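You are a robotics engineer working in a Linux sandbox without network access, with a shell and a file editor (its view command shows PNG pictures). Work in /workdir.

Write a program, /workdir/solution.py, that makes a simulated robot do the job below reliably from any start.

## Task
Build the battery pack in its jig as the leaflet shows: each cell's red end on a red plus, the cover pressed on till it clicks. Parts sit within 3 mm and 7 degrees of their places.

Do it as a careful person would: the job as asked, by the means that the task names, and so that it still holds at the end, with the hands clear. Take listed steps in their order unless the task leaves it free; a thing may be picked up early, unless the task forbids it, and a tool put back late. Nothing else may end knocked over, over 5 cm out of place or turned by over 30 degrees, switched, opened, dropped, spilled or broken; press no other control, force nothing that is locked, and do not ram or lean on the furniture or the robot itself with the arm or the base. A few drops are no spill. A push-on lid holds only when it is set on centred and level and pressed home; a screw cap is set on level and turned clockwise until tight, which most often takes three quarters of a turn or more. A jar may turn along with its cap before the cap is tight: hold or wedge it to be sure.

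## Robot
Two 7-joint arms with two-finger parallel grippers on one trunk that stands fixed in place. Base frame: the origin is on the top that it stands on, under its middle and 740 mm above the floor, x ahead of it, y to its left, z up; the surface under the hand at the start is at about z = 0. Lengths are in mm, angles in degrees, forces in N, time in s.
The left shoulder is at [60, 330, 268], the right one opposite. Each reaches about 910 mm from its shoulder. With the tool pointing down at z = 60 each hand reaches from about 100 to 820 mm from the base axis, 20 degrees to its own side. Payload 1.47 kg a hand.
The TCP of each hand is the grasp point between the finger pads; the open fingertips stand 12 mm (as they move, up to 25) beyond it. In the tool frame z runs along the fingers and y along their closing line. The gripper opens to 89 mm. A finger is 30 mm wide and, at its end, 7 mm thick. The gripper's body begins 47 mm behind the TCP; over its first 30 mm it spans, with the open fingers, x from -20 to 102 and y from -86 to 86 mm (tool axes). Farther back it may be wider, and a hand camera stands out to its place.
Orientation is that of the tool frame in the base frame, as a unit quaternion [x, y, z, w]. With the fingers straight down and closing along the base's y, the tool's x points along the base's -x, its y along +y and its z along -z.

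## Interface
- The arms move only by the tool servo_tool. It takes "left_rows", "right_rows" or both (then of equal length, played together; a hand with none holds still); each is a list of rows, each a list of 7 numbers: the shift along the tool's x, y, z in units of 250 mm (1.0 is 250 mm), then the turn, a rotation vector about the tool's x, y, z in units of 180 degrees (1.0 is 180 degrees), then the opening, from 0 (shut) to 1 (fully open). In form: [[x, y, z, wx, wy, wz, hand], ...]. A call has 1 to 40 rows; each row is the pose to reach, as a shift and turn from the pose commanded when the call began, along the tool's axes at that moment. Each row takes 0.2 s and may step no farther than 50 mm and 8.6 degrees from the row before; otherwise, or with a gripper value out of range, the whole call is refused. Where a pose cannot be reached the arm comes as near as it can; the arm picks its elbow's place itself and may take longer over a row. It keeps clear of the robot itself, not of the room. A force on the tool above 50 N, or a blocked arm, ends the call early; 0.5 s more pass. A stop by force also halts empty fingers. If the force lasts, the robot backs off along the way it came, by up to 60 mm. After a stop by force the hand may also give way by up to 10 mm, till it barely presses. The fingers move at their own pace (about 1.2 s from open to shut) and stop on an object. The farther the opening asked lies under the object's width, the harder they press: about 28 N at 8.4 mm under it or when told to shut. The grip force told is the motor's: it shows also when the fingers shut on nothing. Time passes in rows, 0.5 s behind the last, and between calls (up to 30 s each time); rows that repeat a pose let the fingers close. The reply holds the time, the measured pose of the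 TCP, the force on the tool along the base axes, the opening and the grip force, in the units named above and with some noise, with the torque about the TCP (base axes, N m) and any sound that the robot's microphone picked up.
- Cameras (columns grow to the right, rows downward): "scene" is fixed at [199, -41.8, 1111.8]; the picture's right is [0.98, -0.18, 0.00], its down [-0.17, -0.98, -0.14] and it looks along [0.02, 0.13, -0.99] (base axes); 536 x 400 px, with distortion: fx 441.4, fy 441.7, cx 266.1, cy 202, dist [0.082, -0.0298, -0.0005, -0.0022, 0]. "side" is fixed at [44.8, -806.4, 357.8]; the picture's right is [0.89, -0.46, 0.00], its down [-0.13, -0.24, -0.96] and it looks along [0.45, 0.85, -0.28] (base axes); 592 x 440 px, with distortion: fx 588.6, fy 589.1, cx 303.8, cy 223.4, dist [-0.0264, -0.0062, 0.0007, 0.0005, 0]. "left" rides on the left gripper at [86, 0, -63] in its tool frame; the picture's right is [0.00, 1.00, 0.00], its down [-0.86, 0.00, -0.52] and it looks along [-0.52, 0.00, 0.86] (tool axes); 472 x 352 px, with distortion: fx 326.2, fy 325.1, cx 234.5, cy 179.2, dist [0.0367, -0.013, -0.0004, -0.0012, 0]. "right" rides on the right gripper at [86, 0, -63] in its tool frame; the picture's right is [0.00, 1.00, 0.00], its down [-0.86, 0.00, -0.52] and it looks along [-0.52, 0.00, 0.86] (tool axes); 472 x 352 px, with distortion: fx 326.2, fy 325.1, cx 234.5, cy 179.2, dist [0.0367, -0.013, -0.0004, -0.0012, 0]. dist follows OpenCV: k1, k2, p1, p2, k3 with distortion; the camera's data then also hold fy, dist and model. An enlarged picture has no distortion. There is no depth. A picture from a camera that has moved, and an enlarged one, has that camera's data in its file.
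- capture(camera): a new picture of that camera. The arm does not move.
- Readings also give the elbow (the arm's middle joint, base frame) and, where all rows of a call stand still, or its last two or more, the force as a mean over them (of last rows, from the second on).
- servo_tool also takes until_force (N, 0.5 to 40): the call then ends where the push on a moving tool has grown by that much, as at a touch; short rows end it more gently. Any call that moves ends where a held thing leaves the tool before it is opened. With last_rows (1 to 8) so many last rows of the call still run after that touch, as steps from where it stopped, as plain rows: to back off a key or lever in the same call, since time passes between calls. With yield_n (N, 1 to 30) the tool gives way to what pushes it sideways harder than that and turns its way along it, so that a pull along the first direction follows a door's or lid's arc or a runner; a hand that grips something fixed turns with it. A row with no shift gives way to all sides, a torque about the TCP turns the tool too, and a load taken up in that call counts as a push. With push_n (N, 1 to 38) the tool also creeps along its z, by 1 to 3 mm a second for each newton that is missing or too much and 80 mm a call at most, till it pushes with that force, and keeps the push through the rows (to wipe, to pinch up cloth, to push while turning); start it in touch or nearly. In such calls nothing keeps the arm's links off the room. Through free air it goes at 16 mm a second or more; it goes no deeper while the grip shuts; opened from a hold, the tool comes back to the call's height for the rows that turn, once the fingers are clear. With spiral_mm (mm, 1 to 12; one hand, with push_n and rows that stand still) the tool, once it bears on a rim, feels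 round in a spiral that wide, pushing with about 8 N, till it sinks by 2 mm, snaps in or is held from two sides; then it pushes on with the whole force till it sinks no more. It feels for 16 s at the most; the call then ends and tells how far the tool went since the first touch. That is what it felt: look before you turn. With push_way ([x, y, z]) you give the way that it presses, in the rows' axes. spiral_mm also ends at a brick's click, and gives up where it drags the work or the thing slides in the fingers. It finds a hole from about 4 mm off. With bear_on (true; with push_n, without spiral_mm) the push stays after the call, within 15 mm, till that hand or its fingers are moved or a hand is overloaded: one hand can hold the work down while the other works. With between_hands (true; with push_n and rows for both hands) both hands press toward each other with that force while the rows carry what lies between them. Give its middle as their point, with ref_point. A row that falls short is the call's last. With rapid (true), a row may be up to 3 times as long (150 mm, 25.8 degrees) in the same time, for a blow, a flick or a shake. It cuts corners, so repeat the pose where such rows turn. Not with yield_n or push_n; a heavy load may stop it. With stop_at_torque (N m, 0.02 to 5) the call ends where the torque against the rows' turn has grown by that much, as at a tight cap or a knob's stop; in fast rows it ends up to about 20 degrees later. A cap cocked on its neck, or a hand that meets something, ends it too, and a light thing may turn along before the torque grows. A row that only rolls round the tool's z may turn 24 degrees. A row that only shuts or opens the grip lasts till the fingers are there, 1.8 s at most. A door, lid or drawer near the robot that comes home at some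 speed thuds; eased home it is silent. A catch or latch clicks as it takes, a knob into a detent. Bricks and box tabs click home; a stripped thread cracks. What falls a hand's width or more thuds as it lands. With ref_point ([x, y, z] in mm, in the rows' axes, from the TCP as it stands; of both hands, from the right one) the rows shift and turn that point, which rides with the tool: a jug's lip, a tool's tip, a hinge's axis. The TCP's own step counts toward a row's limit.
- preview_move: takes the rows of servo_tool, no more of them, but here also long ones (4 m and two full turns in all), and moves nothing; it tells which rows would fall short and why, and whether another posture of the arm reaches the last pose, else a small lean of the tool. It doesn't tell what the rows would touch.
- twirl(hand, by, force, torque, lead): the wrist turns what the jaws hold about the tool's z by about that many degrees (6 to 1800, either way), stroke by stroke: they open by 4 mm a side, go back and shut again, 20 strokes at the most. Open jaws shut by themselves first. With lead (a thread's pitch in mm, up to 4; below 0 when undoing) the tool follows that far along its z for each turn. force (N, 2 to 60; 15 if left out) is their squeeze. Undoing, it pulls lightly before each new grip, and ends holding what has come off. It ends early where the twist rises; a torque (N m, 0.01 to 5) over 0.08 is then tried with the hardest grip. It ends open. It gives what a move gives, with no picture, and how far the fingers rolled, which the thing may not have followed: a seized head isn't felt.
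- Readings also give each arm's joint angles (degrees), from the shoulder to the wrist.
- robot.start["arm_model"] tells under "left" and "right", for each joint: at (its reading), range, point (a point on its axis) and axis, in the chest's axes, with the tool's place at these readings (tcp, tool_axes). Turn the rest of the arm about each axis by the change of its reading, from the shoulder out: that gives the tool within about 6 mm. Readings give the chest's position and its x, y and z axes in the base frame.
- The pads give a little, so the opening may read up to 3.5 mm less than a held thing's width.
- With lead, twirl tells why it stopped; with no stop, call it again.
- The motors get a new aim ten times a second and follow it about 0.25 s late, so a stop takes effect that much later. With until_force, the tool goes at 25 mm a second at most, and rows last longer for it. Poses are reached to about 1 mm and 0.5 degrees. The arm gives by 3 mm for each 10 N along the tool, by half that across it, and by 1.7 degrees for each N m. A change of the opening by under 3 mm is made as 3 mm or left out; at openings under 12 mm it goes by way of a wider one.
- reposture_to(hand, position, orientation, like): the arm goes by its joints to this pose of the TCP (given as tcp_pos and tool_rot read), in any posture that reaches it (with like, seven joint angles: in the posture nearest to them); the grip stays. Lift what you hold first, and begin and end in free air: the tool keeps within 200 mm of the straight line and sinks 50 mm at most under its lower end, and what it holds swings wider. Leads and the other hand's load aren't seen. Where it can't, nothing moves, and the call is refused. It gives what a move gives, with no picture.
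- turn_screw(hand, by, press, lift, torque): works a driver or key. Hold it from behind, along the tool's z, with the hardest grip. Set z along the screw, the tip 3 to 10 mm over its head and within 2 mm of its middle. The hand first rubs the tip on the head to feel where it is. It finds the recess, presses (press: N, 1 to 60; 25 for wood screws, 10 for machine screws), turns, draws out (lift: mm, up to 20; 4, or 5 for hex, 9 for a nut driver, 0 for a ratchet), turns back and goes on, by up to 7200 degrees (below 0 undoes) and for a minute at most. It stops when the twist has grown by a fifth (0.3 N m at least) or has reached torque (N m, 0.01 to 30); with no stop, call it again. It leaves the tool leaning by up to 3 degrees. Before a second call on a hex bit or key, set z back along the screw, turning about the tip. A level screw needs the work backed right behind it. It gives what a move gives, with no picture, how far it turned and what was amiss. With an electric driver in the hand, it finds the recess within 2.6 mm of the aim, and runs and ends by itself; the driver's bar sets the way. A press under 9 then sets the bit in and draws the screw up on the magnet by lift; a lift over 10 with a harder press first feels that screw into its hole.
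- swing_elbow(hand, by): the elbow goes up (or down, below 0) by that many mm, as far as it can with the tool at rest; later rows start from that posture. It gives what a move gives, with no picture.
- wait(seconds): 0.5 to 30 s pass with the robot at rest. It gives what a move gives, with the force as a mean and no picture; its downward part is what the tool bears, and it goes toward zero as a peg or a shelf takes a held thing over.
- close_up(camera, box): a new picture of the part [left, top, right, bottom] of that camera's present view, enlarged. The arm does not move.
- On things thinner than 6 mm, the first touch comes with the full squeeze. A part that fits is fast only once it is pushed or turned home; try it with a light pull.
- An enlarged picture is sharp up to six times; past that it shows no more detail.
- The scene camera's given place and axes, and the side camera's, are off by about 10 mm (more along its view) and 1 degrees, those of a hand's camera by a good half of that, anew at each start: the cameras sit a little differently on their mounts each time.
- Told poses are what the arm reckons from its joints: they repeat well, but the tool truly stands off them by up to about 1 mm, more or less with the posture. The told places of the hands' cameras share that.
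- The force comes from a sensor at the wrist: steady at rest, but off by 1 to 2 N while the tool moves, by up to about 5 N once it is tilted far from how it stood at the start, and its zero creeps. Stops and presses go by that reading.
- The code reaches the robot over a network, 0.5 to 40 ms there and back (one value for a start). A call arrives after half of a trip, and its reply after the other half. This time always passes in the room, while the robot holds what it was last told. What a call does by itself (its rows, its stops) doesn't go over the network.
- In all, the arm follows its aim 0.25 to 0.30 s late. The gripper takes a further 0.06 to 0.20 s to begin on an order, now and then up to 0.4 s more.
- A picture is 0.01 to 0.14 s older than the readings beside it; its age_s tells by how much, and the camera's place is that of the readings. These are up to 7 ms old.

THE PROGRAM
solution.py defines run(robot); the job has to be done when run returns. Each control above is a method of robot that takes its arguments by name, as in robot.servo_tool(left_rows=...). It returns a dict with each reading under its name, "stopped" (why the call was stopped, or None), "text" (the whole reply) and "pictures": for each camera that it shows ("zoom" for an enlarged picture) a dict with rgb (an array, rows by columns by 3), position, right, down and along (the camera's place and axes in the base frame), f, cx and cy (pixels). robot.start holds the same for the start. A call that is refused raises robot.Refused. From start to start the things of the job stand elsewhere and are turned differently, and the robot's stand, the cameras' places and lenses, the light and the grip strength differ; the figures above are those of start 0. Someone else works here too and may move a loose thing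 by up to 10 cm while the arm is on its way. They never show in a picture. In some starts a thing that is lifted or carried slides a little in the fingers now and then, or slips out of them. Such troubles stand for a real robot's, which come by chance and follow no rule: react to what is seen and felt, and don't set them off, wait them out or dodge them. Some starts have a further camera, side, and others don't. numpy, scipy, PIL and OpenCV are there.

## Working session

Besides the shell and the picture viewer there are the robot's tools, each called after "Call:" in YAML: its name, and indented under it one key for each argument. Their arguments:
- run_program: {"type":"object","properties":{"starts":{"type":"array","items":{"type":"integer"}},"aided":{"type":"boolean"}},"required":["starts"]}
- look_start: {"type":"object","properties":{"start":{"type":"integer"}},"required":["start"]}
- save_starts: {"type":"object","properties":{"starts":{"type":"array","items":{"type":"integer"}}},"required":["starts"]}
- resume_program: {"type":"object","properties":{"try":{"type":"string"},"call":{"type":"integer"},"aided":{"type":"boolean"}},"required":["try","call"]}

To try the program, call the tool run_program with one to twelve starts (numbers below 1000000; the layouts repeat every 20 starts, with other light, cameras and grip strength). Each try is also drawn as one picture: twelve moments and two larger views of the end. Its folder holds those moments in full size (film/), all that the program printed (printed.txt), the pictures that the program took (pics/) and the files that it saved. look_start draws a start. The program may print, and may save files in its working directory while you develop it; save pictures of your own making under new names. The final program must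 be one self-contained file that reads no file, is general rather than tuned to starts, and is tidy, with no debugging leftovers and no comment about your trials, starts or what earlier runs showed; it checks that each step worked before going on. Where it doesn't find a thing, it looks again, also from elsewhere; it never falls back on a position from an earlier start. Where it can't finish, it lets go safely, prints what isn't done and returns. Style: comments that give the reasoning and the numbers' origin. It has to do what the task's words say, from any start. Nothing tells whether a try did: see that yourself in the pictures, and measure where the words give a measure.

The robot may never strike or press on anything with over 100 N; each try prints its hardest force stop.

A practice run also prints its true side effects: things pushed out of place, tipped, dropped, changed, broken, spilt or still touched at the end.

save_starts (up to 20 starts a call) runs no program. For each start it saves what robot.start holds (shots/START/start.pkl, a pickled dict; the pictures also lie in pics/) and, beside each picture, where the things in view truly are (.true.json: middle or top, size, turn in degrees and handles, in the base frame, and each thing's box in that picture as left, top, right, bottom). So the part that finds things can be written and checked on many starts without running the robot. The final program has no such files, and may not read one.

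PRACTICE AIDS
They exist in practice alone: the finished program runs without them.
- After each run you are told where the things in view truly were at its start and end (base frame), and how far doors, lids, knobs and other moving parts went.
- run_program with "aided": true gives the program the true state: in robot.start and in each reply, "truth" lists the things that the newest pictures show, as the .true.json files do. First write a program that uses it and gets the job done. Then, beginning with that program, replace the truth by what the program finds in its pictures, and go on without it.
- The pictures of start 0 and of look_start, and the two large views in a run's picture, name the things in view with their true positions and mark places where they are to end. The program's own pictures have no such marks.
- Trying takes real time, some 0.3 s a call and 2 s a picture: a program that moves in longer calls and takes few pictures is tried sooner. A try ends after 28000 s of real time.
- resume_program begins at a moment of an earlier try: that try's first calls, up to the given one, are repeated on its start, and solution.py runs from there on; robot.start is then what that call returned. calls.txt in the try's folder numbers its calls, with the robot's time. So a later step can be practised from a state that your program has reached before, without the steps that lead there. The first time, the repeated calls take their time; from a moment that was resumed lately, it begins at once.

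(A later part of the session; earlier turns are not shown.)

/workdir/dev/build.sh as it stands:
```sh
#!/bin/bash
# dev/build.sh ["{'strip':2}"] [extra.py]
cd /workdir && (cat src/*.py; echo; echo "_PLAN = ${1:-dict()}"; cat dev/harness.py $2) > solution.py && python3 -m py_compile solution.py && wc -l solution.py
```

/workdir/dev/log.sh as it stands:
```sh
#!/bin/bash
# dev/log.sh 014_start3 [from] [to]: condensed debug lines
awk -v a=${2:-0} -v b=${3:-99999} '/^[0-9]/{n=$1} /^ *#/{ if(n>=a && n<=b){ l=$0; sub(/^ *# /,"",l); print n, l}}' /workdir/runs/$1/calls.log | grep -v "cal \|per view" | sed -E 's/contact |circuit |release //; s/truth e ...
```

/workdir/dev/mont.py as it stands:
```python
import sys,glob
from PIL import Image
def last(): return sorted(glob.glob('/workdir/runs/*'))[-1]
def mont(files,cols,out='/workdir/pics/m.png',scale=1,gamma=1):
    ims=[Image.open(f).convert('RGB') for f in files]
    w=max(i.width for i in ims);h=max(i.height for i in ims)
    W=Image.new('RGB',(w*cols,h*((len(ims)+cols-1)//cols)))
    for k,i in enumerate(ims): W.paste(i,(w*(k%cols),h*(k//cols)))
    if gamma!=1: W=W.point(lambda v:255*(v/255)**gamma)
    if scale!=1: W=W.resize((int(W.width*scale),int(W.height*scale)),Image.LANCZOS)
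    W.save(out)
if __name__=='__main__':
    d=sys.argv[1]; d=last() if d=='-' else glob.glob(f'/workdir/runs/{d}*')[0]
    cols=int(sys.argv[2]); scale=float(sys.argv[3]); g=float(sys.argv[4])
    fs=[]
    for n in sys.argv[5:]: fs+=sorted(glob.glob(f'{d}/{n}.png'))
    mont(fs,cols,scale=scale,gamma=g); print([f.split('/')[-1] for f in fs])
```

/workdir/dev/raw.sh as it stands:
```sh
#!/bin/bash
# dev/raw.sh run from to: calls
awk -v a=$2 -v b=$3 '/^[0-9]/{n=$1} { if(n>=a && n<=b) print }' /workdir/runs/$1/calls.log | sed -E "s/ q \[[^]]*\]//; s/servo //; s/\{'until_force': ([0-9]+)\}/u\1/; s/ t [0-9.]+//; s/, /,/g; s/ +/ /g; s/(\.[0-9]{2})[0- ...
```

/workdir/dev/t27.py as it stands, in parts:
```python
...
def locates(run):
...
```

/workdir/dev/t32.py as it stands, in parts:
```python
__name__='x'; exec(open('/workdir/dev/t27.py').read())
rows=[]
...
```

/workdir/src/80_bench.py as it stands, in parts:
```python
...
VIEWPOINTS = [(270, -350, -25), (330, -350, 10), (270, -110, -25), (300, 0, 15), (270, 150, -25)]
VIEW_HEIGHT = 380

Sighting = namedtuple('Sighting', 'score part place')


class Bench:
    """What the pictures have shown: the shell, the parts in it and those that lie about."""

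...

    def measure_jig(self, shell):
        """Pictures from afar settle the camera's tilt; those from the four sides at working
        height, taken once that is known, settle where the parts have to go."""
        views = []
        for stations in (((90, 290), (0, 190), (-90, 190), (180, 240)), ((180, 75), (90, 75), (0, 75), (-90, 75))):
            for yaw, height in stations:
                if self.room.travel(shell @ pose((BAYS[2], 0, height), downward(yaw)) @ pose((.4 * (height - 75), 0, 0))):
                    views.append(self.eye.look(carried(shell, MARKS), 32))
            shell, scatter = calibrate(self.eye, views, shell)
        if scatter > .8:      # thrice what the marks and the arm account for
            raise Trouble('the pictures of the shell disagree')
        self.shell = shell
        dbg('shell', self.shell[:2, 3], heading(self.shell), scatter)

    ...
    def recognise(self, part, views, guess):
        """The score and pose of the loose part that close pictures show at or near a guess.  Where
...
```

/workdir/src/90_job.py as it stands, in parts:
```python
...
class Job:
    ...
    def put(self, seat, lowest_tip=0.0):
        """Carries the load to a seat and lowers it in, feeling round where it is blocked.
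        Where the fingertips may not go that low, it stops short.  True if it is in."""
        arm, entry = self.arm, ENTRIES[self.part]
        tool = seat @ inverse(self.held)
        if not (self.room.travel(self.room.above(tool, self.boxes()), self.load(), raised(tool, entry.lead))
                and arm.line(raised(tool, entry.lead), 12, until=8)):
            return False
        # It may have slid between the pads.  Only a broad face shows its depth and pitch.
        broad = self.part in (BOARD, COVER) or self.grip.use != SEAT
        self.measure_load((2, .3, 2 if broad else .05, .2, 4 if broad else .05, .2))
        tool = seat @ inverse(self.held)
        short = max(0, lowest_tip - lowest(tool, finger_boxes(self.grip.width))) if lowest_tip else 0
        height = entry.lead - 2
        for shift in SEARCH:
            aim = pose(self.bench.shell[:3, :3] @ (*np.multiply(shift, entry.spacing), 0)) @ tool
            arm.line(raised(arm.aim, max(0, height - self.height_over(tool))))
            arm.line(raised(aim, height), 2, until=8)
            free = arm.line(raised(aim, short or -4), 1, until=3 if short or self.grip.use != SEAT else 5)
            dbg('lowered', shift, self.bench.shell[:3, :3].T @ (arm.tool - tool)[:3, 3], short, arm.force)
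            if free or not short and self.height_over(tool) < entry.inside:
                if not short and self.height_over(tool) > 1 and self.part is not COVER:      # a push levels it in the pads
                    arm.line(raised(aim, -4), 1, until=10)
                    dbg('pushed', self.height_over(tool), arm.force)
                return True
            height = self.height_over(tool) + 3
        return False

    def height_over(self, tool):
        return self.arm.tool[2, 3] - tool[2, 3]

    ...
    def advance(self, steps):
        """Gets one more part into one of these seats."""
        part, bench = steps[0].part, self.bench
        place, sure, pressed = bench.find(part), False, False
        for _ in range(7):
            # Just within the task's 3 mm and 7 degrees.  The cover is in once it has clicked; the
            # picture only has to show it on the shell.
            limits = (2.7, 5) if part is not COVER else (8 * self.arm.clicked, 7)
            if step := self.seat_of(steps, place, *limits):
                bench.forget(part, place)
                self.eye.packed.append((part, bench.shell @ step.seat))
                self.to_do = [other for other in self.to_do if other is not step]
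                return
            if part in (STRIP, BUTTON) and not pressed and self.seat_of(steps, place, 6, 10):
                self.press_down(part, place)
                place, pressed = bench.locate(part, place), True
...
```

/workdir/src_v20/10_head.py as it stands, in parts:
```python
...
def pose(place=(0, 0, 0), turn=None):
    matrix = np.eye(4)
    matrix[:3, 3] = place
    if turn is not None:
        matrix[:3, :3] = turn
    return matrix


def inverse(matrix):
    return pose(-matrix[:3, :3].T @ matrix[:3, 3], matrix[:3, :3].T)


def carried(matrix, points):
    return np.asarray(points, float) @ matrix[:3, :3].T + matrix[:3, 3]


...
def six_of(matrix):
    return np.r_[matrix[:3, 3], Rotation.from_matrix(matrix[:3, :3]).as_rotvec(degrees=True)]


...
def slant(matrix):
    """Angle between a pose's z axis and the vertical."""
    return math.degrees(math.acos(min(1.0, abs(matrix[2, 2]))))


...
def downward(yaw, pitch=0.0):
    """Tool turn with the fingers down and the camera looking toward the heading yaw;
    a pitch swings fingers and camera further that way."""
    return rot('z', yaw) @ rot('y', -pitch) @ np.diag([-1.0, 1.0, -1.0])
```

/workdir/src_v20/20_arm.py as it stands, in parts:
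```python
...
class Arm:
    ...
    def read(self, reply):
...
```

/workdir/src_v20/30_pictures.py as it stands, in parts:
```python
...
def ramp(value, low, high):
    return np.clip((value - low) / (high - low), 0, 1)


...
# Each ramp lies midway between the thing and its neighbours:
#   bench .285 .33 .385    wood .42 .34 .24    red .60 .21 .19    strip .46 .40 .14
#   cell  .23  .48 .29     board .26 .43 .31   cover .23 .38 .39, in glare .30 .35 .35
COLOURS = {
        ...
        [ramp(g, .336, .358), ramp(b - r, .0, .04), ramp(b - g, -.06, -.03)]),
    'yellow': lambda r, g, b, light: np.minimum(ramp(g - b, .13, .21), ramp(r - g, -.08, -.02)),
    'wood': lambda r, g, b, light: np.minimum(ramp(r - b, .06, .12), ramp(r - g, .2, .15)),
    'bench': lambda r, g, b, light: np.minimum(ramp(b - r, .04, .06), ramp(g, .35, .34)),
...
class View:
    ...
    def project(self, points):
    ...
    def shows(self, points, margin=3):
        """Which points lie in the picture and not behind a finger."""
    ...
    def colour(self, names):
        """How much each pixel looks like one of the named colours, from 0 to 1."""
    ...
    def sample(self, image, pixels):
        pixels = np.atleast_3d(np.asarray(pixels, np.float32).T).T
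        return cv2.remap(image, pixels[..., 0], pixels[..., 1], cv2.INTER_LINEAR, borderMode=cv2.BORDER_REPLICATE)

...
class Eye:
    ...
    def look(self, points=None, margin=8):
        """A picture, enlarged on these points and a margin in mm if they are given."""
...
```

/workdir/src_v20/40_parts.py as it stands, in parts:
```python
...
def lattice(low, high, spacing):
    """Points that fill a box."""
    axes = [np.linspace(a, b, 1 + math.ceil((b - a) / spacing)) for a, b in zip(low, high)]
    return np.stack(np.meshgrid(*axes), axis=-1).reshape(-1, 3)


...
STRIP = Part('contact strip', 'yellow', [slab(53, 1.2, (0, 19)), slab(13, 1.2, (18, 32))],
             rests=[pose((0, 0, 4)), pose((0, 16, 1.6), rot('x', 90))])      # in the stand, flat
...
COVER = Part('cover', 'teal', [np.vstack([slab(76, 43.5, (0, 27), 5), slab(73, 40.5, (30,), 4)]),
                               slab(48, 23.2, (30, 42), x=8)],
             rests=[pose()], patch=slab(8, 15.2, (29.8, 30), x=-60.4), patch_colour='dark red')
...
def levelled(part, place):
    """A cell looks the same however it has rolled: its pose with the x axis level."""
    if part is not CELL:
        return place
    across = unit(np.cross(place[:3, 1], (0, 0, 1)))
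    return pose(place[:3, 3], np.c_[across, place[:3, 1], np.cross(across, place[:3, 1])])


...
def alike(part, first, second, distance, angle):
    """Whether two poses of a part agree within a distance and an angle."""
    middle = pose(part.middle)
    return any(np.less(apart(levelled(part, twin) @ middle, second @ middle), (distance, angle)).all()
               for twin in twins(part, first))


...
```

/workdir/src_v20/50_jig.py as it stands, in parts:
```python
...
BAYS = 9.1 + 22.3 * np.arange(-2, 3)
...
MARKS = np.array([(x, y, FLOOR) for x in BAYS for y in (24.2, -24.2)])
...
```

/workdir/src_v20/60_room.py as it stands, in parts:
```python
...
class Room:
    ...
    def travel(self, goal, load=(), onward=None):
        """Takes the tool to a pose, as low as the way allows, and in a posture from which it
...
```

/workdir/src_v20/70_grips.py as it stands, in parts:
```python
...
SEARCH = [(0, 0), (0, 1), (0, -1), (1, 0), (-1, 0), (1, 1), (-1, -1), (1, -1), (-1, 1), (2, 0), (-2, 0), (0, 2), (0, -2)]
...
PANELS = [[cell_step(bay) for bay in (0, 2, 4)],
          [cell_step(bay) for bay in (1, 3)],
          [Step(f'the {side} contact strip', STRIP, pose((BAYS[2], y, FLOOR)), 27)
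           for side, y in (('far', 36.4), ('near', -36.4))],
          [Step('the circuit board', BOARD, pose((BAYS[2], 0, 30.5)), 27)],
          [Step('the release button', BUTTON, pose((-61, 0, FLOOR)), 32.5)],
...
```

View /workdir/pics/m.png

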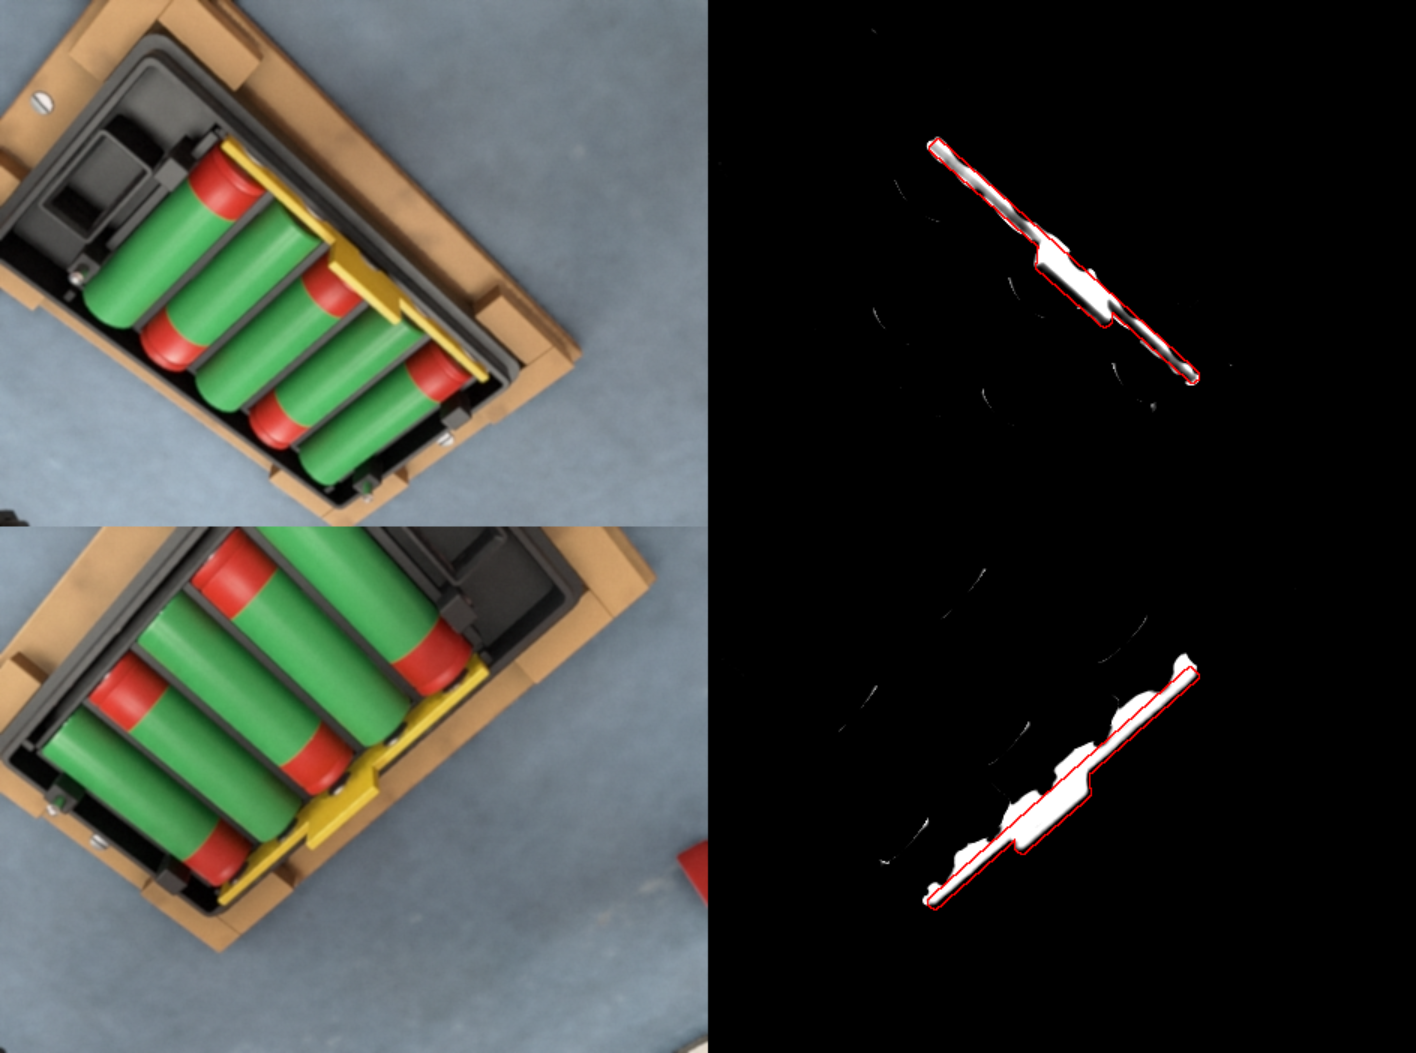

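```bash
cd /workdir && cat dev/lib.py && cat > dev/t33.py <<'E'
__name__='x'; exec(open('/workdir/dev/t27.py').read())
def shares(v):
    rgb=cv2.GaussianBlur(v.rgb.astype(np.float32),(0,0),.7)*v.eye.gains
    return (rgb+5)/(rgb.sum(2,keepdims=True)+15)
out={}
for run in sys.argv[1:]:
    top=[];wood=[];side=[]
    try:
      for n,bench,part,vs,guess,old,ts in locates(run):
        if part is not STRIP or slant(old)>3: continue
        for v in vs:
            sh=shares(v)
            p=carried(old,lattice((-10,0,32),(10,0,32),1)); p=np.vstack([p]+[carried(old,lattice((a,0,19),(a+30,0,19),1)) for a in(-50,20)]); p=p[v.shows(p)]
            if len(p): top.append(v.sample(sh,v.project(p))[0])
            w=(v.colour('wood')>.9)&(v.colour('yellow')<.1); w=cv2.erode(np.uint8(w),np.ones((7,7)))>0
            wood.append(sh[w][::7])
    except Exception as e: print(run,repr(e)[:50]); continue
    if not top: continue
    top=np.vstack(top); wood=np.vstack(wood); out[run]=(top,wood)
    f=lambda a:((a[:,1]-a[:,2])/(a[:,0]-a[:,2]+1e-6), a[:,1]-a[:,2])
    print(run[4:],'top hue',np.percentile(f(top)[0],(10,50)).round(2),'g-b',np.percentile(f(top)[1],(10,50)).round(2),'| wood hue',np.percentile(f(wood)[0],(50,99)).round(2),'g-b',np.percentile(f(wood)[1],(50,99)).round(2))
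pickle.dump(out,open('/workdir/dev/hues.pkl','wb'))
E
python3 dev/t33.py $(ls runs | grep -E '^(021|020|017)')
```

```text
import sys,glob,pickle,os
sys.path.insert(0,'/workdir/dev')
exec(''.join(open(f).read() for f in sorted(glob.glob('/workdir/src/*.py'))))
from util import save
np.set_printoptions(precision=2,suppress=True,linewidth=170)
def dbg(*a): pass
class Fake:
    def __init__(s,start): s.start=start
def load(prefix):
    d=glob.glob(f'/workdir/runs/{prefix}') or glob.glob(f'/workdir/runs/{prefix}*'); log=pickle.load(open(d[0]+'/log.pkl','rb'))
    r=Fake(log[0][2]); arm=Arm(r,'right'); eye=Eye(r,arm); views=[]; w=88.8
    for i,(n,k,rep) in enumerate(log):
        if isinstance(rep,dict) and 'right_gripper_width' in rep: arm.read(rep)
        if n in('capture','close_up') and k['camera']=='right':
            v=View(list(rep['pictures'].values())[0],eye); v.truth=rep.get('truth'); v.call=i; views.append(v)
    eye.balance(views[:5])
    return log,arm,eye,views
def grid(ims,cols):
    ims=[cv2.resize(np.uint8(i),(472,352)) for i in ims]
    while len(ims)%cols: ims.append(np.zeros_like(ims[0]))
    return np.vstack([np.hstack(ims[i:i+cols]) for i in range(0,len(ims),cols)])
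PAL=dict(red=(255,0,0),green=(0,255,0),teal=(0,200,255),yellow=(255,255,0),white=(255,255,255),dark=(70,0,70))
def classes(v): return np.clip(sum(v.colour(n)[...,None]*np.array(c) for n,c in PAL.items()),0,255)
start13 top hue [0.07 0.76] g-b [0.14 0.22] | wood hue [0.5  0.56] g-b [0.09 0.11]
start14 top hue [0.07 0.78] g-b [0.15 0.23] | wood hue [0.52 0.55] g-b [0.08 0.12]
start17 top hue [0.75 0.77] g-b [0.18 0.21] | wood hue [0.49 0.58] g-b [0.09 0.12]
start18 top hue [0.75 0.77] g-b [0.17 0.23] | wood hue [0.5  0.55] g-b [0.09 0.11]
start20 top hue [0.53 0.77] g-b [0.06 0.21] | wood hue [0.52 0.56] g-b [0.08 0.11]
start36 top hue [0.75 0.78] g-b [0.2  0.23] | wood hue [0.53 0.56] g-b [0.09 0.12]
start21 top hue [0.74 0.77] g-b [0.18 0.24] | wood hue [0.48 0.56] g-b [0.09 0.12]
start22 top hue [0.78 0.83] g-b [0.18 0.22] | wood hue [0.51 0.63] g-b [0.1  0.13]
start24 top hue [0.77 0.8 ] g-b [0.2  0.23] | wood hue [0.53 0.56] g-b [0.09 0.12]
start27 top hue [0.13 0.88] g-b [0.09 0.21] | wood hue [0.52 0.64] g-b [0.09 0.12]
start30 top hue [0.37 0.78] g-b [0.09 0.23] | wood hue [0.51 0.56] g-b [0.09 0.11]
start39 top hue [0.74 0.76] g-b [0.21 0.23] | wood hue [0.5  0.56] g-b [0.09 0.12]
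start100 top hue [0.73 0.76] g-b [0.2  0.24] | wood hue [0.5  0.55] g-b [0.1  0.12]
start101 top hue [0.76 0.79] g-b [0.17 0.23] | wood hue [0.5  0.55] g-b [0.08 0.11]
start102 top hue [0.68 0.8 ] g-b [0.14 0.23] | wood hue [0.52 0.56] g-b [0.08 0.11]
start103 top hue [0.75 0.78] g-b [0.16 0.21] | wood hue [0.51 0.55] g-b [0.08 0.11]
start104 top hue [0.74 0.76] g-b [0.18 0.24] | wood hue [0.5  0.55] g-b [0.09 0.11]
start105 top hue [0.72 0.79] g-b [0.16 0.22] | wood hue [0.53 0.56] g-b [0.09 0.12]
start106 top hue [0.75 0.76] g-b [0.18 0.23] | wood hue [0.52 0.55] g-b [0.09 0.11]
start107 top hue [0.75 0.78] g-b [0.18 0.23] | wood hue [0.52 0.56] g-b [0.08 0.11]
start108 top hue [0.77 0.82] g-b [0.17 0.21] | wood hue [0.51 0.56] g-b [0.09 0.11]
start109 top hue [0.75 0.77] g-b [0.16 0.23] | wood hue [0.51 0.54] g-b [0.08 0.11]
```

```bash
cd /workdir && cat > dev/t34.py <<'E'
# strip locates: error against the seat (where the guess is a seat) or truth
__name__='x'; exec(open('/workdir/dev/t27.py').read())
kind=sys.argv[1]
for run in sys.argv[2:]:
    o=[]
    for n,bench,part,vs,guess,old,ts in locates(run):
        if kind not in part.name: continue
        seats=[s for p in PANELS for s in p if s.part is part and alike(part,guess,bench.shell@s.seat,1,1)]
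        if not seats: continue
        sc,pl=bench.recognise(part,vs,guess)
        d=six_of(inverse(guess@pose(part.middle))@levelled(part,pl)@pose(part.middle))
        o.append('%d:%.2f %.1f(z%.1f)/%.0f'%(n,sc,np.linalg.norm(d[:3]),d[2],np.linalg.norm(d[3:])))
    print(run[4:],' '.join(o),flush=True)
E
R=$(ls runs | grep -E '^021'); python3 dev/t34.py strip $R > /tmp/a.txt &
sleep 3; python3 - <<'E'
p='/workdir/src/30_pictures.py'; s=open(p).read()
s=s.replace("""    'yellow': lambda r, g, b, light: np.minimum(ramp(g - b, .13, .21), ramp(r - g, -.08, -.02)),
""","""    'yellow': lambda r, g, b, light: np.minimum.reduce(
        [ramp(g - b, .11, .15), ramp((g - b) / np.maximum(r - b, .01), .63, .73), ramp(r - g, -.08, -.02)]),
""")
s=s.replace("""#   bench .285 .33 .385    wood .42 .34 .24    red .60 .21 .19    strip .46 .40 .14
""","""#   bench .285 .33 .385    wood .42 .34 .24    strip .46 .40 .14, in glare .40 .37 .23
#   red   .60  .21 .19
""")
open(p,'w').write(s)
E
python3 dev/t34.py strip $R > /tmp/b.txt; wait; cat /tmp/a.txt; echo; cat /tmp/b.txt
```

```text
start100 296:0.76 0.5(z-0.2)/0 336:0.78 0.5(z-0.3)/0
start101 296:0.68 1.1(z-1.0)/0 338:0.66 1.0(z-0.7)/0
start102 296:0.27 4.1(z-3.9)/8 377:0.65 3.1(z2.9)/1 429:0.65 3.1(z3.0)/1 490:0.56 1.0(z-1.0)/3 533:0.33 3.2(z-3.0)/6 583:0.59 1.1(z-1.0)/0
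start103 302:0.70 0.9(z-0.8)/1 344:0.69 0.9(z-0.6)/0
start104 463:0.76 0.5(z-0.1)/0 505:0.71 1.1(z-0.9)/1
start105 296:0.67 0.6(z-0.4)/0 351:0.55 4.3(z-2.8)/1
start106 296:0.71 1.3(z-1.2)/0 338:0.74 1.2(z-0.7)/0
start107 320:0.73 0.9(z-0.7)/3 377:0.74 2.4(z-0.5)/0
start108 296:0.68 0.8(z-0.5)/1 338:0.62 0.9(z-0.1)/5 386:0.68 0.6(z-0.3)/0
start109 296:0.68 1.3(z-1.0)/4 338:0.68 0.9(z-0.7)/0

start100 296:0.81 0.7(z-0.2)/0 336:0.79 0.5(z-0.3)/0
start101 296:0.74 1.1(z-0.9)/0 338:0.73 0.9(z-0.7)/0
start102 296:0.75 1.3(z-1.1)/0 377:0.70 4.9(z4.9)/3 429:0.70 4.9(z4.9)/3 490:0.69 1.3(z-1.3)/3 533:0.77 1.0(z-0.7)/0 583:0.74 1.2(z-1.0)/0
start103 302:0.77 1.0(z-0.8)/1 344:0.73 0.9(z-0.6)/0
start104 463:0.70 0.6(z-0.1)/0 505:0.72 1.1(z-0.9)/1
start105 296:0.79 0.7(z-0.5)/0 351:0.84 1.3(z0.1)/0
start106 296:0.73 1.4(z-1.2)/0 338:0.77 1.2(z-0.6)/0
start107 320:0.74 0.9(z-0.7)/3 377:0.74 2.5(z-0.6)/1
start108 296:0.78 0.8(z-0.4)/0 338:0.69 0.9(z-0.1)/5 386:0.73 0.7(z-0.4)/0
start109 296:0.72 1.3(z-1.0)/4 338:0.74 0.9(z-0.7)/0
```

```bash
cd /workdir && grep -h "# cal\|per view\|# shell" runs/021_start107/calls.log | cut -c1-220; W=120 dev/log.sh 021_start107 | grep -v "locate\|loose\|grip"; for r in runs/021*; do echo $r $(grep "# shell" $r/calls.log) $(grep "# cal" $r/calls.log | tail -1 | cut -c1-90); done
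```

```text
   # cal [  6.86  -5.78   8.03  -0.02  -0.61   0.04   4.09 -10.21   0.13] [10, 10, 10, 10] 0.15170170345719036
   # per view [[-0.12, 0.03], [0.02, -0.03], [0.02, -0.13], [0.15, 0.1]]
   # cal [ 5.67 -4.37  8.78  0.23 -0.45  0.91 -0.37 -0.19 -0.78] [10, 10, 10, 10, 7, 5, 4, 6] 0.2911452889373176
   # per view [[-0.21, 0.02], [0.38, 0.07], [0.05, -0.03], [0.38, 0.36], [-0.88, -0.13], [0.09, -0.23], [0.08, -0.01], [-0.02, 0.32]]
   # shell [309.14 -75.47] -82.57630929184432 0.2911452889373176
1 ===== the cell in bay 1
42 shell [309.14 -75.47] -82.57 0.29
55 near cell 0.98 [-0.26 -0.79 -0.01 0. 0. -0.59] 
62 hand cell 0.87 [-0.16 -0.5 0.02 -0.31 -0. -0.29] 
70 hand cell 1.0 [-0.06 -0.06 -0.01 -0.01 0. 0.01] 
73 lowered (0, 0) [-0.4 0.04 8.13] 6.66 [0. 0.1 0.3]
76 lowered (0, 1) [-0.25 1.23 8.03] 6.66 [0. -0.1 0.9]
79 lowered (0, -1) [-0.36 -0.37 8.03] 6.66 [0.2 -0.1 0.6]
82 lowered (1, 0) [2.4 -0.13 8.03] 6.66 [0.2 0. 0.6]
85 lowered (-1, 0) [-0.73 -0.12 8.13] 6.66 [0.4 -3.7 1.4]
88 lowered (1, 1) [2.96 1.11 7.93] 6.66 [0. -0.2 1.]
91 lowered (-1, -1) [-1.04 -0.99 6.73] 6.66 [0.7 -4. 1.3]
94 lowered (1, -1) [2.92 -0.8 6.73] 6.66 [0.1 0.3 -0.1]
105 SEAT [-0.98 -0.41 -0.44 -0.29 0. -0.19]
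105 ===== the cell in bay 3
118 near cell 0.84 [-0.02 -0.52 -0. 0. 0. -0.73] 
125 hand cell 0.77 [0.19 -0.61 0.04 -0.08 -0. -0.34] 
133 hand cell 0.97 [-0.12 0.03 -0.01 -0.04 0. 0.04] 
136 lowered (0, 0) [0.57 -0.24 6.52] 6.68 [0.3 0.1 -0.6]
147 SEAT [-0.07 0.14 -0.7 -0.4 0. -0.02]
147 ===== the cell in bay 5
160 near cell 0.91 [0.2 -0.49 -0.01 0. 0. -0.61] 
167 hand cell 0.74 [0.12 -0.25 0.04 -0.1 -0. -0.54] 
175 hand cell 0.99 [0.1 0.07 0. -0.09 -0. 0.09] 
178 lowered (0, 0) [-0.04 0.32 7.71] 7.06 [0.6 0.3 -0.7]
189 SEAT [0.29 1.27 -0.53 -0.66 -0. 0.13]
189 ===== the cell in bay 2
202 near cell 0.9 [0.23 -0.61 -0.01 0. 0. -0.04] 
209 hand cell 0.76 [-0.25 -0.36 0.01 -0.35 -0. -0.94] 
218 hand cell 0.84 [-0.19 -0.05 -0.01 -0.23 0. 0.21] 
221 lowered (0, 0) [-0.02 0.06 6.66] 6.77 [0.8 0.3 -0.5]
232 SEAT [-0.02 0.32 -0.93 0.16 0. 0.66]
232 ===== the cell in bay 4
245 near cell 0.79 [-1.32 -0.21 0.01 -0. 0. -0.12] 
252 hand cell 0.66 [0.03 0.19 -0.04 -0.26 0. 0.65] 
261 hand cell 0.7 [-0.43 -0.02 -0.01 0.04 0. -0.05] 
264 lowered (0, 0) [0.41 0.25 6.9] 7.02 [0.5 0.2 -0.4]
275 SEAT [0.45 -1.2 -0.69 -0.21 0. -0.28]
275 ===== the far strip
288 near strip 1.0 [-0.67 0.56 -0. -0. -0. 0.07] 
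295 hand strip 0.89 [-0.04 -0.14 -0. -0.16 0. 0.31] 
303 hand strip 0.95 [0.87 0.21 -0. -0.15 0. 0.13] 
306 lowered (0, 0) [-0.11 0. 9.75] 0 [0.4 0.3 -0.3]
309 lowered (0, 1) [0.17 0.57 -0.45] 0 [-0.4 0.2 0.6]
320 SEAT [-0.4 0.4 -0.66 -3.32 -0.03 -0.13]
320 ===== the near strip
333 near strip 0.97 [-0.52 0.74 -0. 0. -0. 0.14] 
340 hand strip 0.85 [-0.08 -0.33 -0. -0.28 0. 0.39] 
348 hand strip 0.93 [0.66 0.26 -0. -0.08 0. 0.17] 
351 lowered (0, 0) [0.36 0.06 10.47] 0 [0.7 -0.2 0.8]
354 lowered (0, 1) [0.47 0.96 7.77] 0 [0.6 0.1 0.9]
357 lowered (0, -1) [-0.14 -0.68 10.07] 0 [1.1 0.1 0.]
360 lowered (1, 0) [1.7 0.29 10.57] 0 [0.7 1. 0.8]
363 lowered (-1, 0) [-2.69 0.66 11.17] 0 [0.6 0.4 0.7]
366 lowered (1, 1) [2.11 1.15 -0.43] 0 [0.3 0.8 1.2]
377 SEAT [-2.04 -1.22 -0.54 -0.43 -0.07 -0.18]
377 ===== the board
390 near board 0.89 [-0.47 0.67 0.01 0. -0. 0.21] 
397 hand board 0.59 [-0.31 -0.29 0.02 -0.41 -0.01 1.8] 
406 hand board 0.68 [-0.22 0.19 1.56 -0.05 5.06 0.03] 
409 lowered (0, 0) [0.03 0.3 0.49] 0 [0.4 0.1 0.9]
420 SEAT [0.15 -0.88 -0.82 0.02 0.24 -0.09]
420 ===== the button
433 near button 0.92 [0.02 -0.19 -0. 0. -0.01 -0.23] 
440 hand button 0.94 [-0.32 0. -0.01 -0.99 -0. 1.82] 
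448 hand button 0.89 [0.01 -0.11 -0. -0.03 0. 0.] 
451 lowered (0, 0) [0.06 -0.44 15.42] 0 [0.4 0.2 0.5]
454 lowered (0, 1) [-0.23 1.21 16.12] 0 [0.1 -0.1 1.3]
457 lowered (0, -1) [0.05 -1.24 13.32] 0 [0.1 -0.3 0.9]
460 lowered (1, 0) [0.57 -1.11 13.42] 0 [-0.2 -0.1 0.5]
463 lowered (-1, 0) [-1.17 0.23 15.32] 0 [0.4 -0.3 0.9]
466 lowered (1, 1) [0.9 1.37 16.02] 0 [0.6 0. 1.]
469 lowered (-1, -1) [-0.6 -0.86 13.82] 0 [0.4 -0.7 0.7]
472 lowered (1, -1) [0.31 -1.58 -0.08] 0 [0. -0.3 1.2]
483 SEAT [0.8 -0.99 -1.2 2.33 1.32 -179.01]
483 ===== the cover
496 near cover 0.6 [0.29 -0.6 -0.01 0. -0. -0.1] 
503 hand cover 0.53 [0. -0.5 0.02 0.12 0. -0.12] 
512 hand cover 0.57 [-2.35 0.83 2.41 -0.2 1.3 -0.01] 
515 lowered (0, 0) [0.34 0.13 0.19] 0 [0.2 -1.1 1.1]
527 SEAT [-0.3 0.08 -2.69 -0.38 0.03 -0.33]
runs/021_start100 # shell [258.3 74.57] -81.17948997954967 0.20116673026828308 # cal [-0.37 2.25 7.48 0.44 0.12 0.24 -0.09 -0.15 -0.24] [10, 10, 10, 10, 6, 6, 5,
runs/021_start101 # shell [258.11 -75.36] -80.98209743182662 0.32012614087525254 # cal [-0.99 -4.04 -0.45 -0.43 -0.28 -0.23 -0.01 -0.19 0.27] [10, 10, 10, 10, 8, 7, 5,
runs/021_start102 # shell [258.22 -75.64] -80.96307804836454 0.18625431022398067 # cal [-1.82 -2.83 3.01 0.8 -0.31 -0.26 -0.15 -0.25 0.49] [10, 10, 10, 10, 6, 6, 7,
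runs/021_start103 # shell [308.04 -75.83] -80.61445537482622 0.3085987986237134 # cal [ 2.39 -10.31 2.14 -0.2 0.28 0.4 -0.11 -0.15 0.13] [10, 9, 10, 10,
runs/021_start104 # shell [307.94 -75.53] -80.13981001200257 0.25969657891871023 # cal [ 0.69 -3.6 -2.12 -0.09 0.32 -0.73 -0.1 -0.63 1.23] [10, 10, 10, 10, 8, 5, 6,
runs/021_start105 # shell [258.44 24.87] -81.15287415644698 0.17371588773555452 # cal [-2.69 5.61 1.68 0.24 0.3 0.23 0.16 -0.21 -0.01] [10, 10, 10, 10, 6, 5, 4,
runs/021_start106 # shell [308.07 -75.57] -81.28439136118295 0.28227870447082604 # cal [-2.68 -3.16 -0.24 0.03 0.72 0.01 -0.06 0.06 0.34] [8, 7, 10, 10, 6, 5, 4, 5
runs/021_start107 # shell [309.14 -75.47] -82.57630929184432 0.2911452889373176 # cal [ 5.67 -4.37 8.78 0.23 -0.45 0.91 -0.37 -0.19 -0.78] [10, 10, 10, 10, 7, 5, 4,
runs/021_start108 # shell [308.22 -25.79] -80.6094176176821 0.38419717293938416 # cal [-0.98 -2.54 3.27 0.85 -0.47 -0.22 -0. -0.01 0.34] [10, 10, 10, 10, 9, 6, 5,
runs/021_start109 # shell [308.25 -75.18] -80.91125636787969 0.24659699972201368 # cal [ 4.88 0.68 -5.67 -0.33 0.24 0.08 0.36 -0.33 0.27] [10, 10, 10, 10, 5, 6, 7,
```

```bash
cd /workdir && python3 dev/mont.py 021_start100 4 .85 0.9 'fit0430*' 'fit0436*' 'fit0450*' 'fit0457*' 'fit0467*' 'fit0559*' 'fit0693*' 'fit0700*' 'fit0710*' 'fit0737*' 'fit0751*'; dev/raw.sh 021_start100 450 470 | cut -c1-170
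```

```text
['fit0430_062_locate.png', 'fit0430_063_locate.png', 'fit0436_064_near.png', 'fit0450_067_near.png', 'fit0457_068_hand.png', 'fit0467_069_hand.png', 'fit0559_071_hand.png', 'fit0693_075_near.png', 'fit0700_076_hand.png', 'fit0710_077_hand.png', 'fit0737_081_hand.png', 'fit0751_082_hand.png']
450 close_u {'box': [0,0,472,352]} 
 # near cover 0.46 [ 0.86 -0.54 -0.03 0. -0.03 -0.52] 
451 [148.3,-190.1,71.2] f [-0.8,1.1,0.9] w 55.9 0.1 
452 u5 [148.9,-190.0,58.5] f [-1.0,0.9,0.7] w 55.9 0.1 
453 u3 [149.1,-190.0,55.4] f [-0.7,0.8,1.3] w 55.9 0.1 stopped in row 7 (right hand): the force on the tool changed by as much as 
454 [149.6,-189.5,57.1] f [-0.7,0.3,5.1] w 46.0 25.6 
455 wait {'seconds': 0.5} [149.6,-189.5,57.1] f [-0.9,0.6,5.1] w 46.0 25.7 
456 wait {'seconds': 0.5} [149.6,-189.5,57.1] f [-0.8,0.5,5.2] w 46.0 25.0 
457 close_u {'box': [0,0,472,352]} 
 # hand cover 0.45 [-1.13 0.15 -0.08 -0.14 0.01 -0.79] 
458 [148.0,-191.1,77.7] f [-4.2,1.0,-5.2] w 46.0 26.1 
459 [149.1,-190.3,190.7] f [-1.0,0.8,-0.3] w 46.0 26.1 
 # ASIDE
 # spots [(-188,[400.0,-332.0,0.0],180,0),(-176,[360.0,-371.0,0.0],-135,0),(-169,[360.0,-371.0,0.0],-90,0)]
460 [149.1,-190.1,190.4] f [-1.0,1.0,-0.2] w 46.0 25.8 
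461 [387.4,-297.6,196.7] f [-1.7,-0.2,0.1] w 46.0 25.5 
462 [409.6,-331.8,190.4] f [-1.7,-0.1,0.0] w 46.0 25.4 
463 repos [409.6,-331.7,190.2] f [-1.7,-0.3,-0.1] w 46.0 25.5 
464 preview every row is in reach
465 u8 [409.5,-331.1,101.1] f [-1.8,-0.3,0.1] w 46.0 25.7 
466 wait {'seconds': 0.5} [409.4,-331.1,100.9] f [-1.9,-0.1,0.1] w 46.0 25.8 
467 close_u {'box': [0,0,472,352]} 
 # hand cover 0.03 [-1.34 -0.15 -2.79 0.07 -2.74 -0.02] 
468 [409.4,-331.1,100.9] f [-1.6,-0.3,-0.1] w 46.0 25.6 
469 u8 [409.5,-331.2,99.3] f [-1.7,-0.2,0.2] w 46.0 25.8 
470 u3 [409.9,-331.2,70.3] f [-1.8,-0.4,1.6] w 46.0 26.1 stopped in row 28 (right hand): the force on the tool changed by as much 
 # lowered (0,0) [ 0.02 0.27 11.33] 0 [-1.8 -0.4 1.6]
```

View /workdir/pics/m.png

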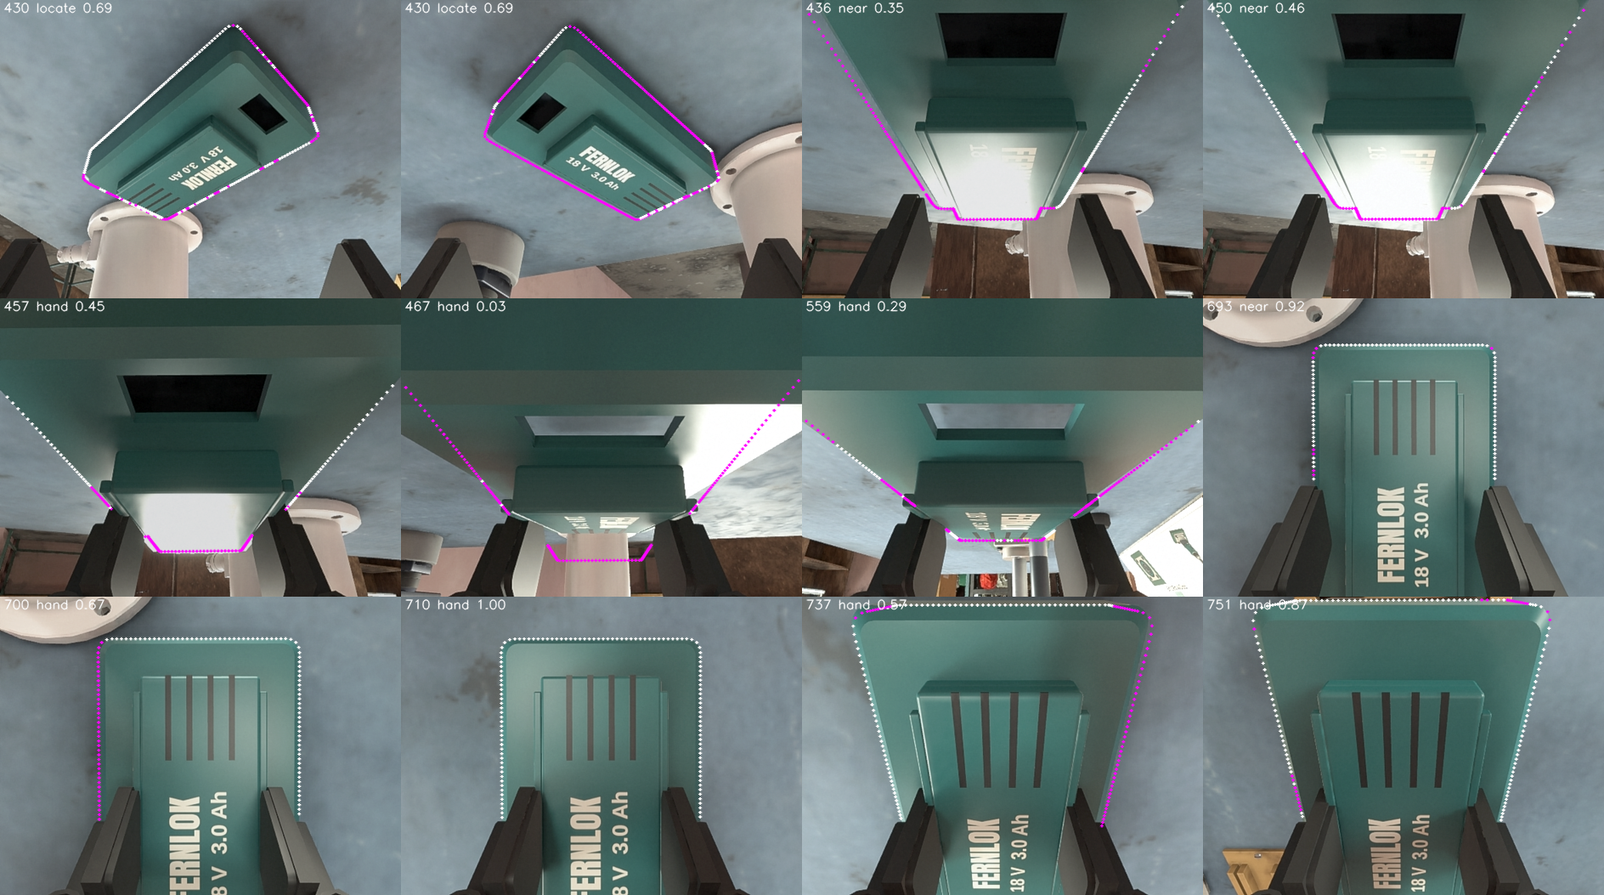

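```bash
cd /workdir && W=170 dev/log.sh 021_start104 263 470 | grep -v "hand\|SEAT"; python3 - <<'E'
p='/workdir/src/90_job.py'; s=open(p).read()
s=s.replace('''        height = entry.lead - 2
        for shift in SEARCH:''','''        height = entry.lead - 2
        inside = entry.inside if carried(seat, self.part.box)[:, 2].min() > 1 else entry.lead      # bare bench has no guides
        for shift in SEARCH:''')
s=s.replace("self.height_over(tool) < entry.inside:","self.height_over(tool) < inside:")
s=s.replace("if not short and self.height_over(tool) > 1 and self.part is not COVER:","if not short and self.height_over(tool) > 1:")
s=s.replace("limits = (2.7, 5) if","limits = (2.7, 6) if")
open(p,'w').write(s)
p='/workdir/src/80_bench.py'; s=open(p).read()
old=s[s.index("    def measure_jig"):s.index("            shell, scatter = calibrate")]
new='''    def measure_jig(self, shell):
        """Pictures from afar settle the camera's tilt; those from nearby, taken once that is known,
        settle where the parts have to go."""
        views = []
        for stations in (FAR_STATIONS, NEAR_STATIONS):
            for yaw, height, aside in stations:
                over = shell @ pose((BAYS[2], 0, height), downward(yaw))
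                if self.room.travel(over @ pose((.4 * (height - 75), aside, 0))):      # set back, as the camera looks ahead
                    views.append(self.eye.look(carried(shell, MARKS), 32))
'''
s=s.replace(old,new)
s=s.replace('''VIEW_HEIGHT = 380
''','''VIEW_HEIGHT = 380

# Heading, height and sideways shift of the tool for pictures of the shell.  Turning about the
# shell cannot tell a turned shell from a turned camera; the shifted pairs do.
FAR_STATIONS = [(90, 290, 0), (0, 190, 0), (-90, 190, 0), (180, 240, 0)]
NEAR_STATIONS = [(180, 75, 0), (90, 75, 0), (90, 130, 60), (90, 130, -60), (0, 130, 50), (0, 130, -50), (0, 75, 0), (-90, 75, 0)]
''')
open(p,'w').write(s)
E
cat dev/only.py
```

```text
263 locate cell 0.72 
263 ===== the cell in bay 2
270 locate cell -0.0 
270 NOT THERE the cell is not where it was expected
277 locate cell 0.87 
280 grip 0 65 0 0.0 0.00
283 near cell 0.99 [0.51 0.27 0.01 0. -0. 0.05] 
302 lowered (0, 0) [-0.28 0.13 6.9] 7.31 [0.7 0.4 -0.1]
313 locate cell 0.72 
313 ===== the cell in bay 4
313 TROUBLE Trouble('no loose cell was seen')
335 loose [board 0.72 [410, -393, 6] -92 0] [cell 0.70 [292, 218, 15] -80 0] [strip 0.69 [390, 128, 20] 99 0] [strip 0.59 [432, 139, 20] 100 0] [cover 0.49 [240, -411, 21
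342 locate cell 0.74 
345 grip 0 65 0 0.0 0.00
348 near cell 0.98 [0.76 -0.2 -0.02 0. -0. 0.53] 
358 TROUBLE Trouble('it slipped out of the fingers')
358 ===== the cell in bay 4
377 loose [board 0.71 [410, -390, 6] -92 0] [strip 0.69 [392, 130, 20] 100 0] [strip 0.55 [388, 129, 20] 99 0] [cover 0.52 [242, -408, 21] 118 0] [cell 0.51 [293, 178, 15
384 locate cell 0.75 
387 grip 0 65 0 0.0 0.05
390 near cell 0.96 [-0.12 -0.17 -0.01 0. -0. 0.44] 
408 lowered (0, 0) [0.1 0.42 6.96] 7.20 [0.9 0.8 -0.1]
419 locate cell 0.75 
419 ===== the far strip
426 locate strip 0.75 
429 grip 1 26 32.5 8.99 15.00
432 near strip 0.97 [0.06 0.35 0.01 0. 0.01 -0.09] 
441 ASIDE
441 spots [(-183, [345.0, -78.0, 10.0], -80, 0), (-183, [345.0, -78.0, 10.0], 100, 0), (-176, [274.0, -91.0, 10.0], -80, 0)]
452 lowered (0, 0) [0.17 0.14 0.06] 0 [0.7 0.6 0.4]
463 locate strip 0.76 
463 ===== the near strip
470 locate strip 0.67 
PANELS[:] = [p for p in PANELS if p[0].part.name.split()[-1] in _PLAN['only']]
```

```bash
cd /workdir && echo "Job.advance = lambda self, steps: self.to_do.clear()" > dev/survey.py && dev/build.sh "dict()" dev/survey.py
```

```text
1770 solution.py
```

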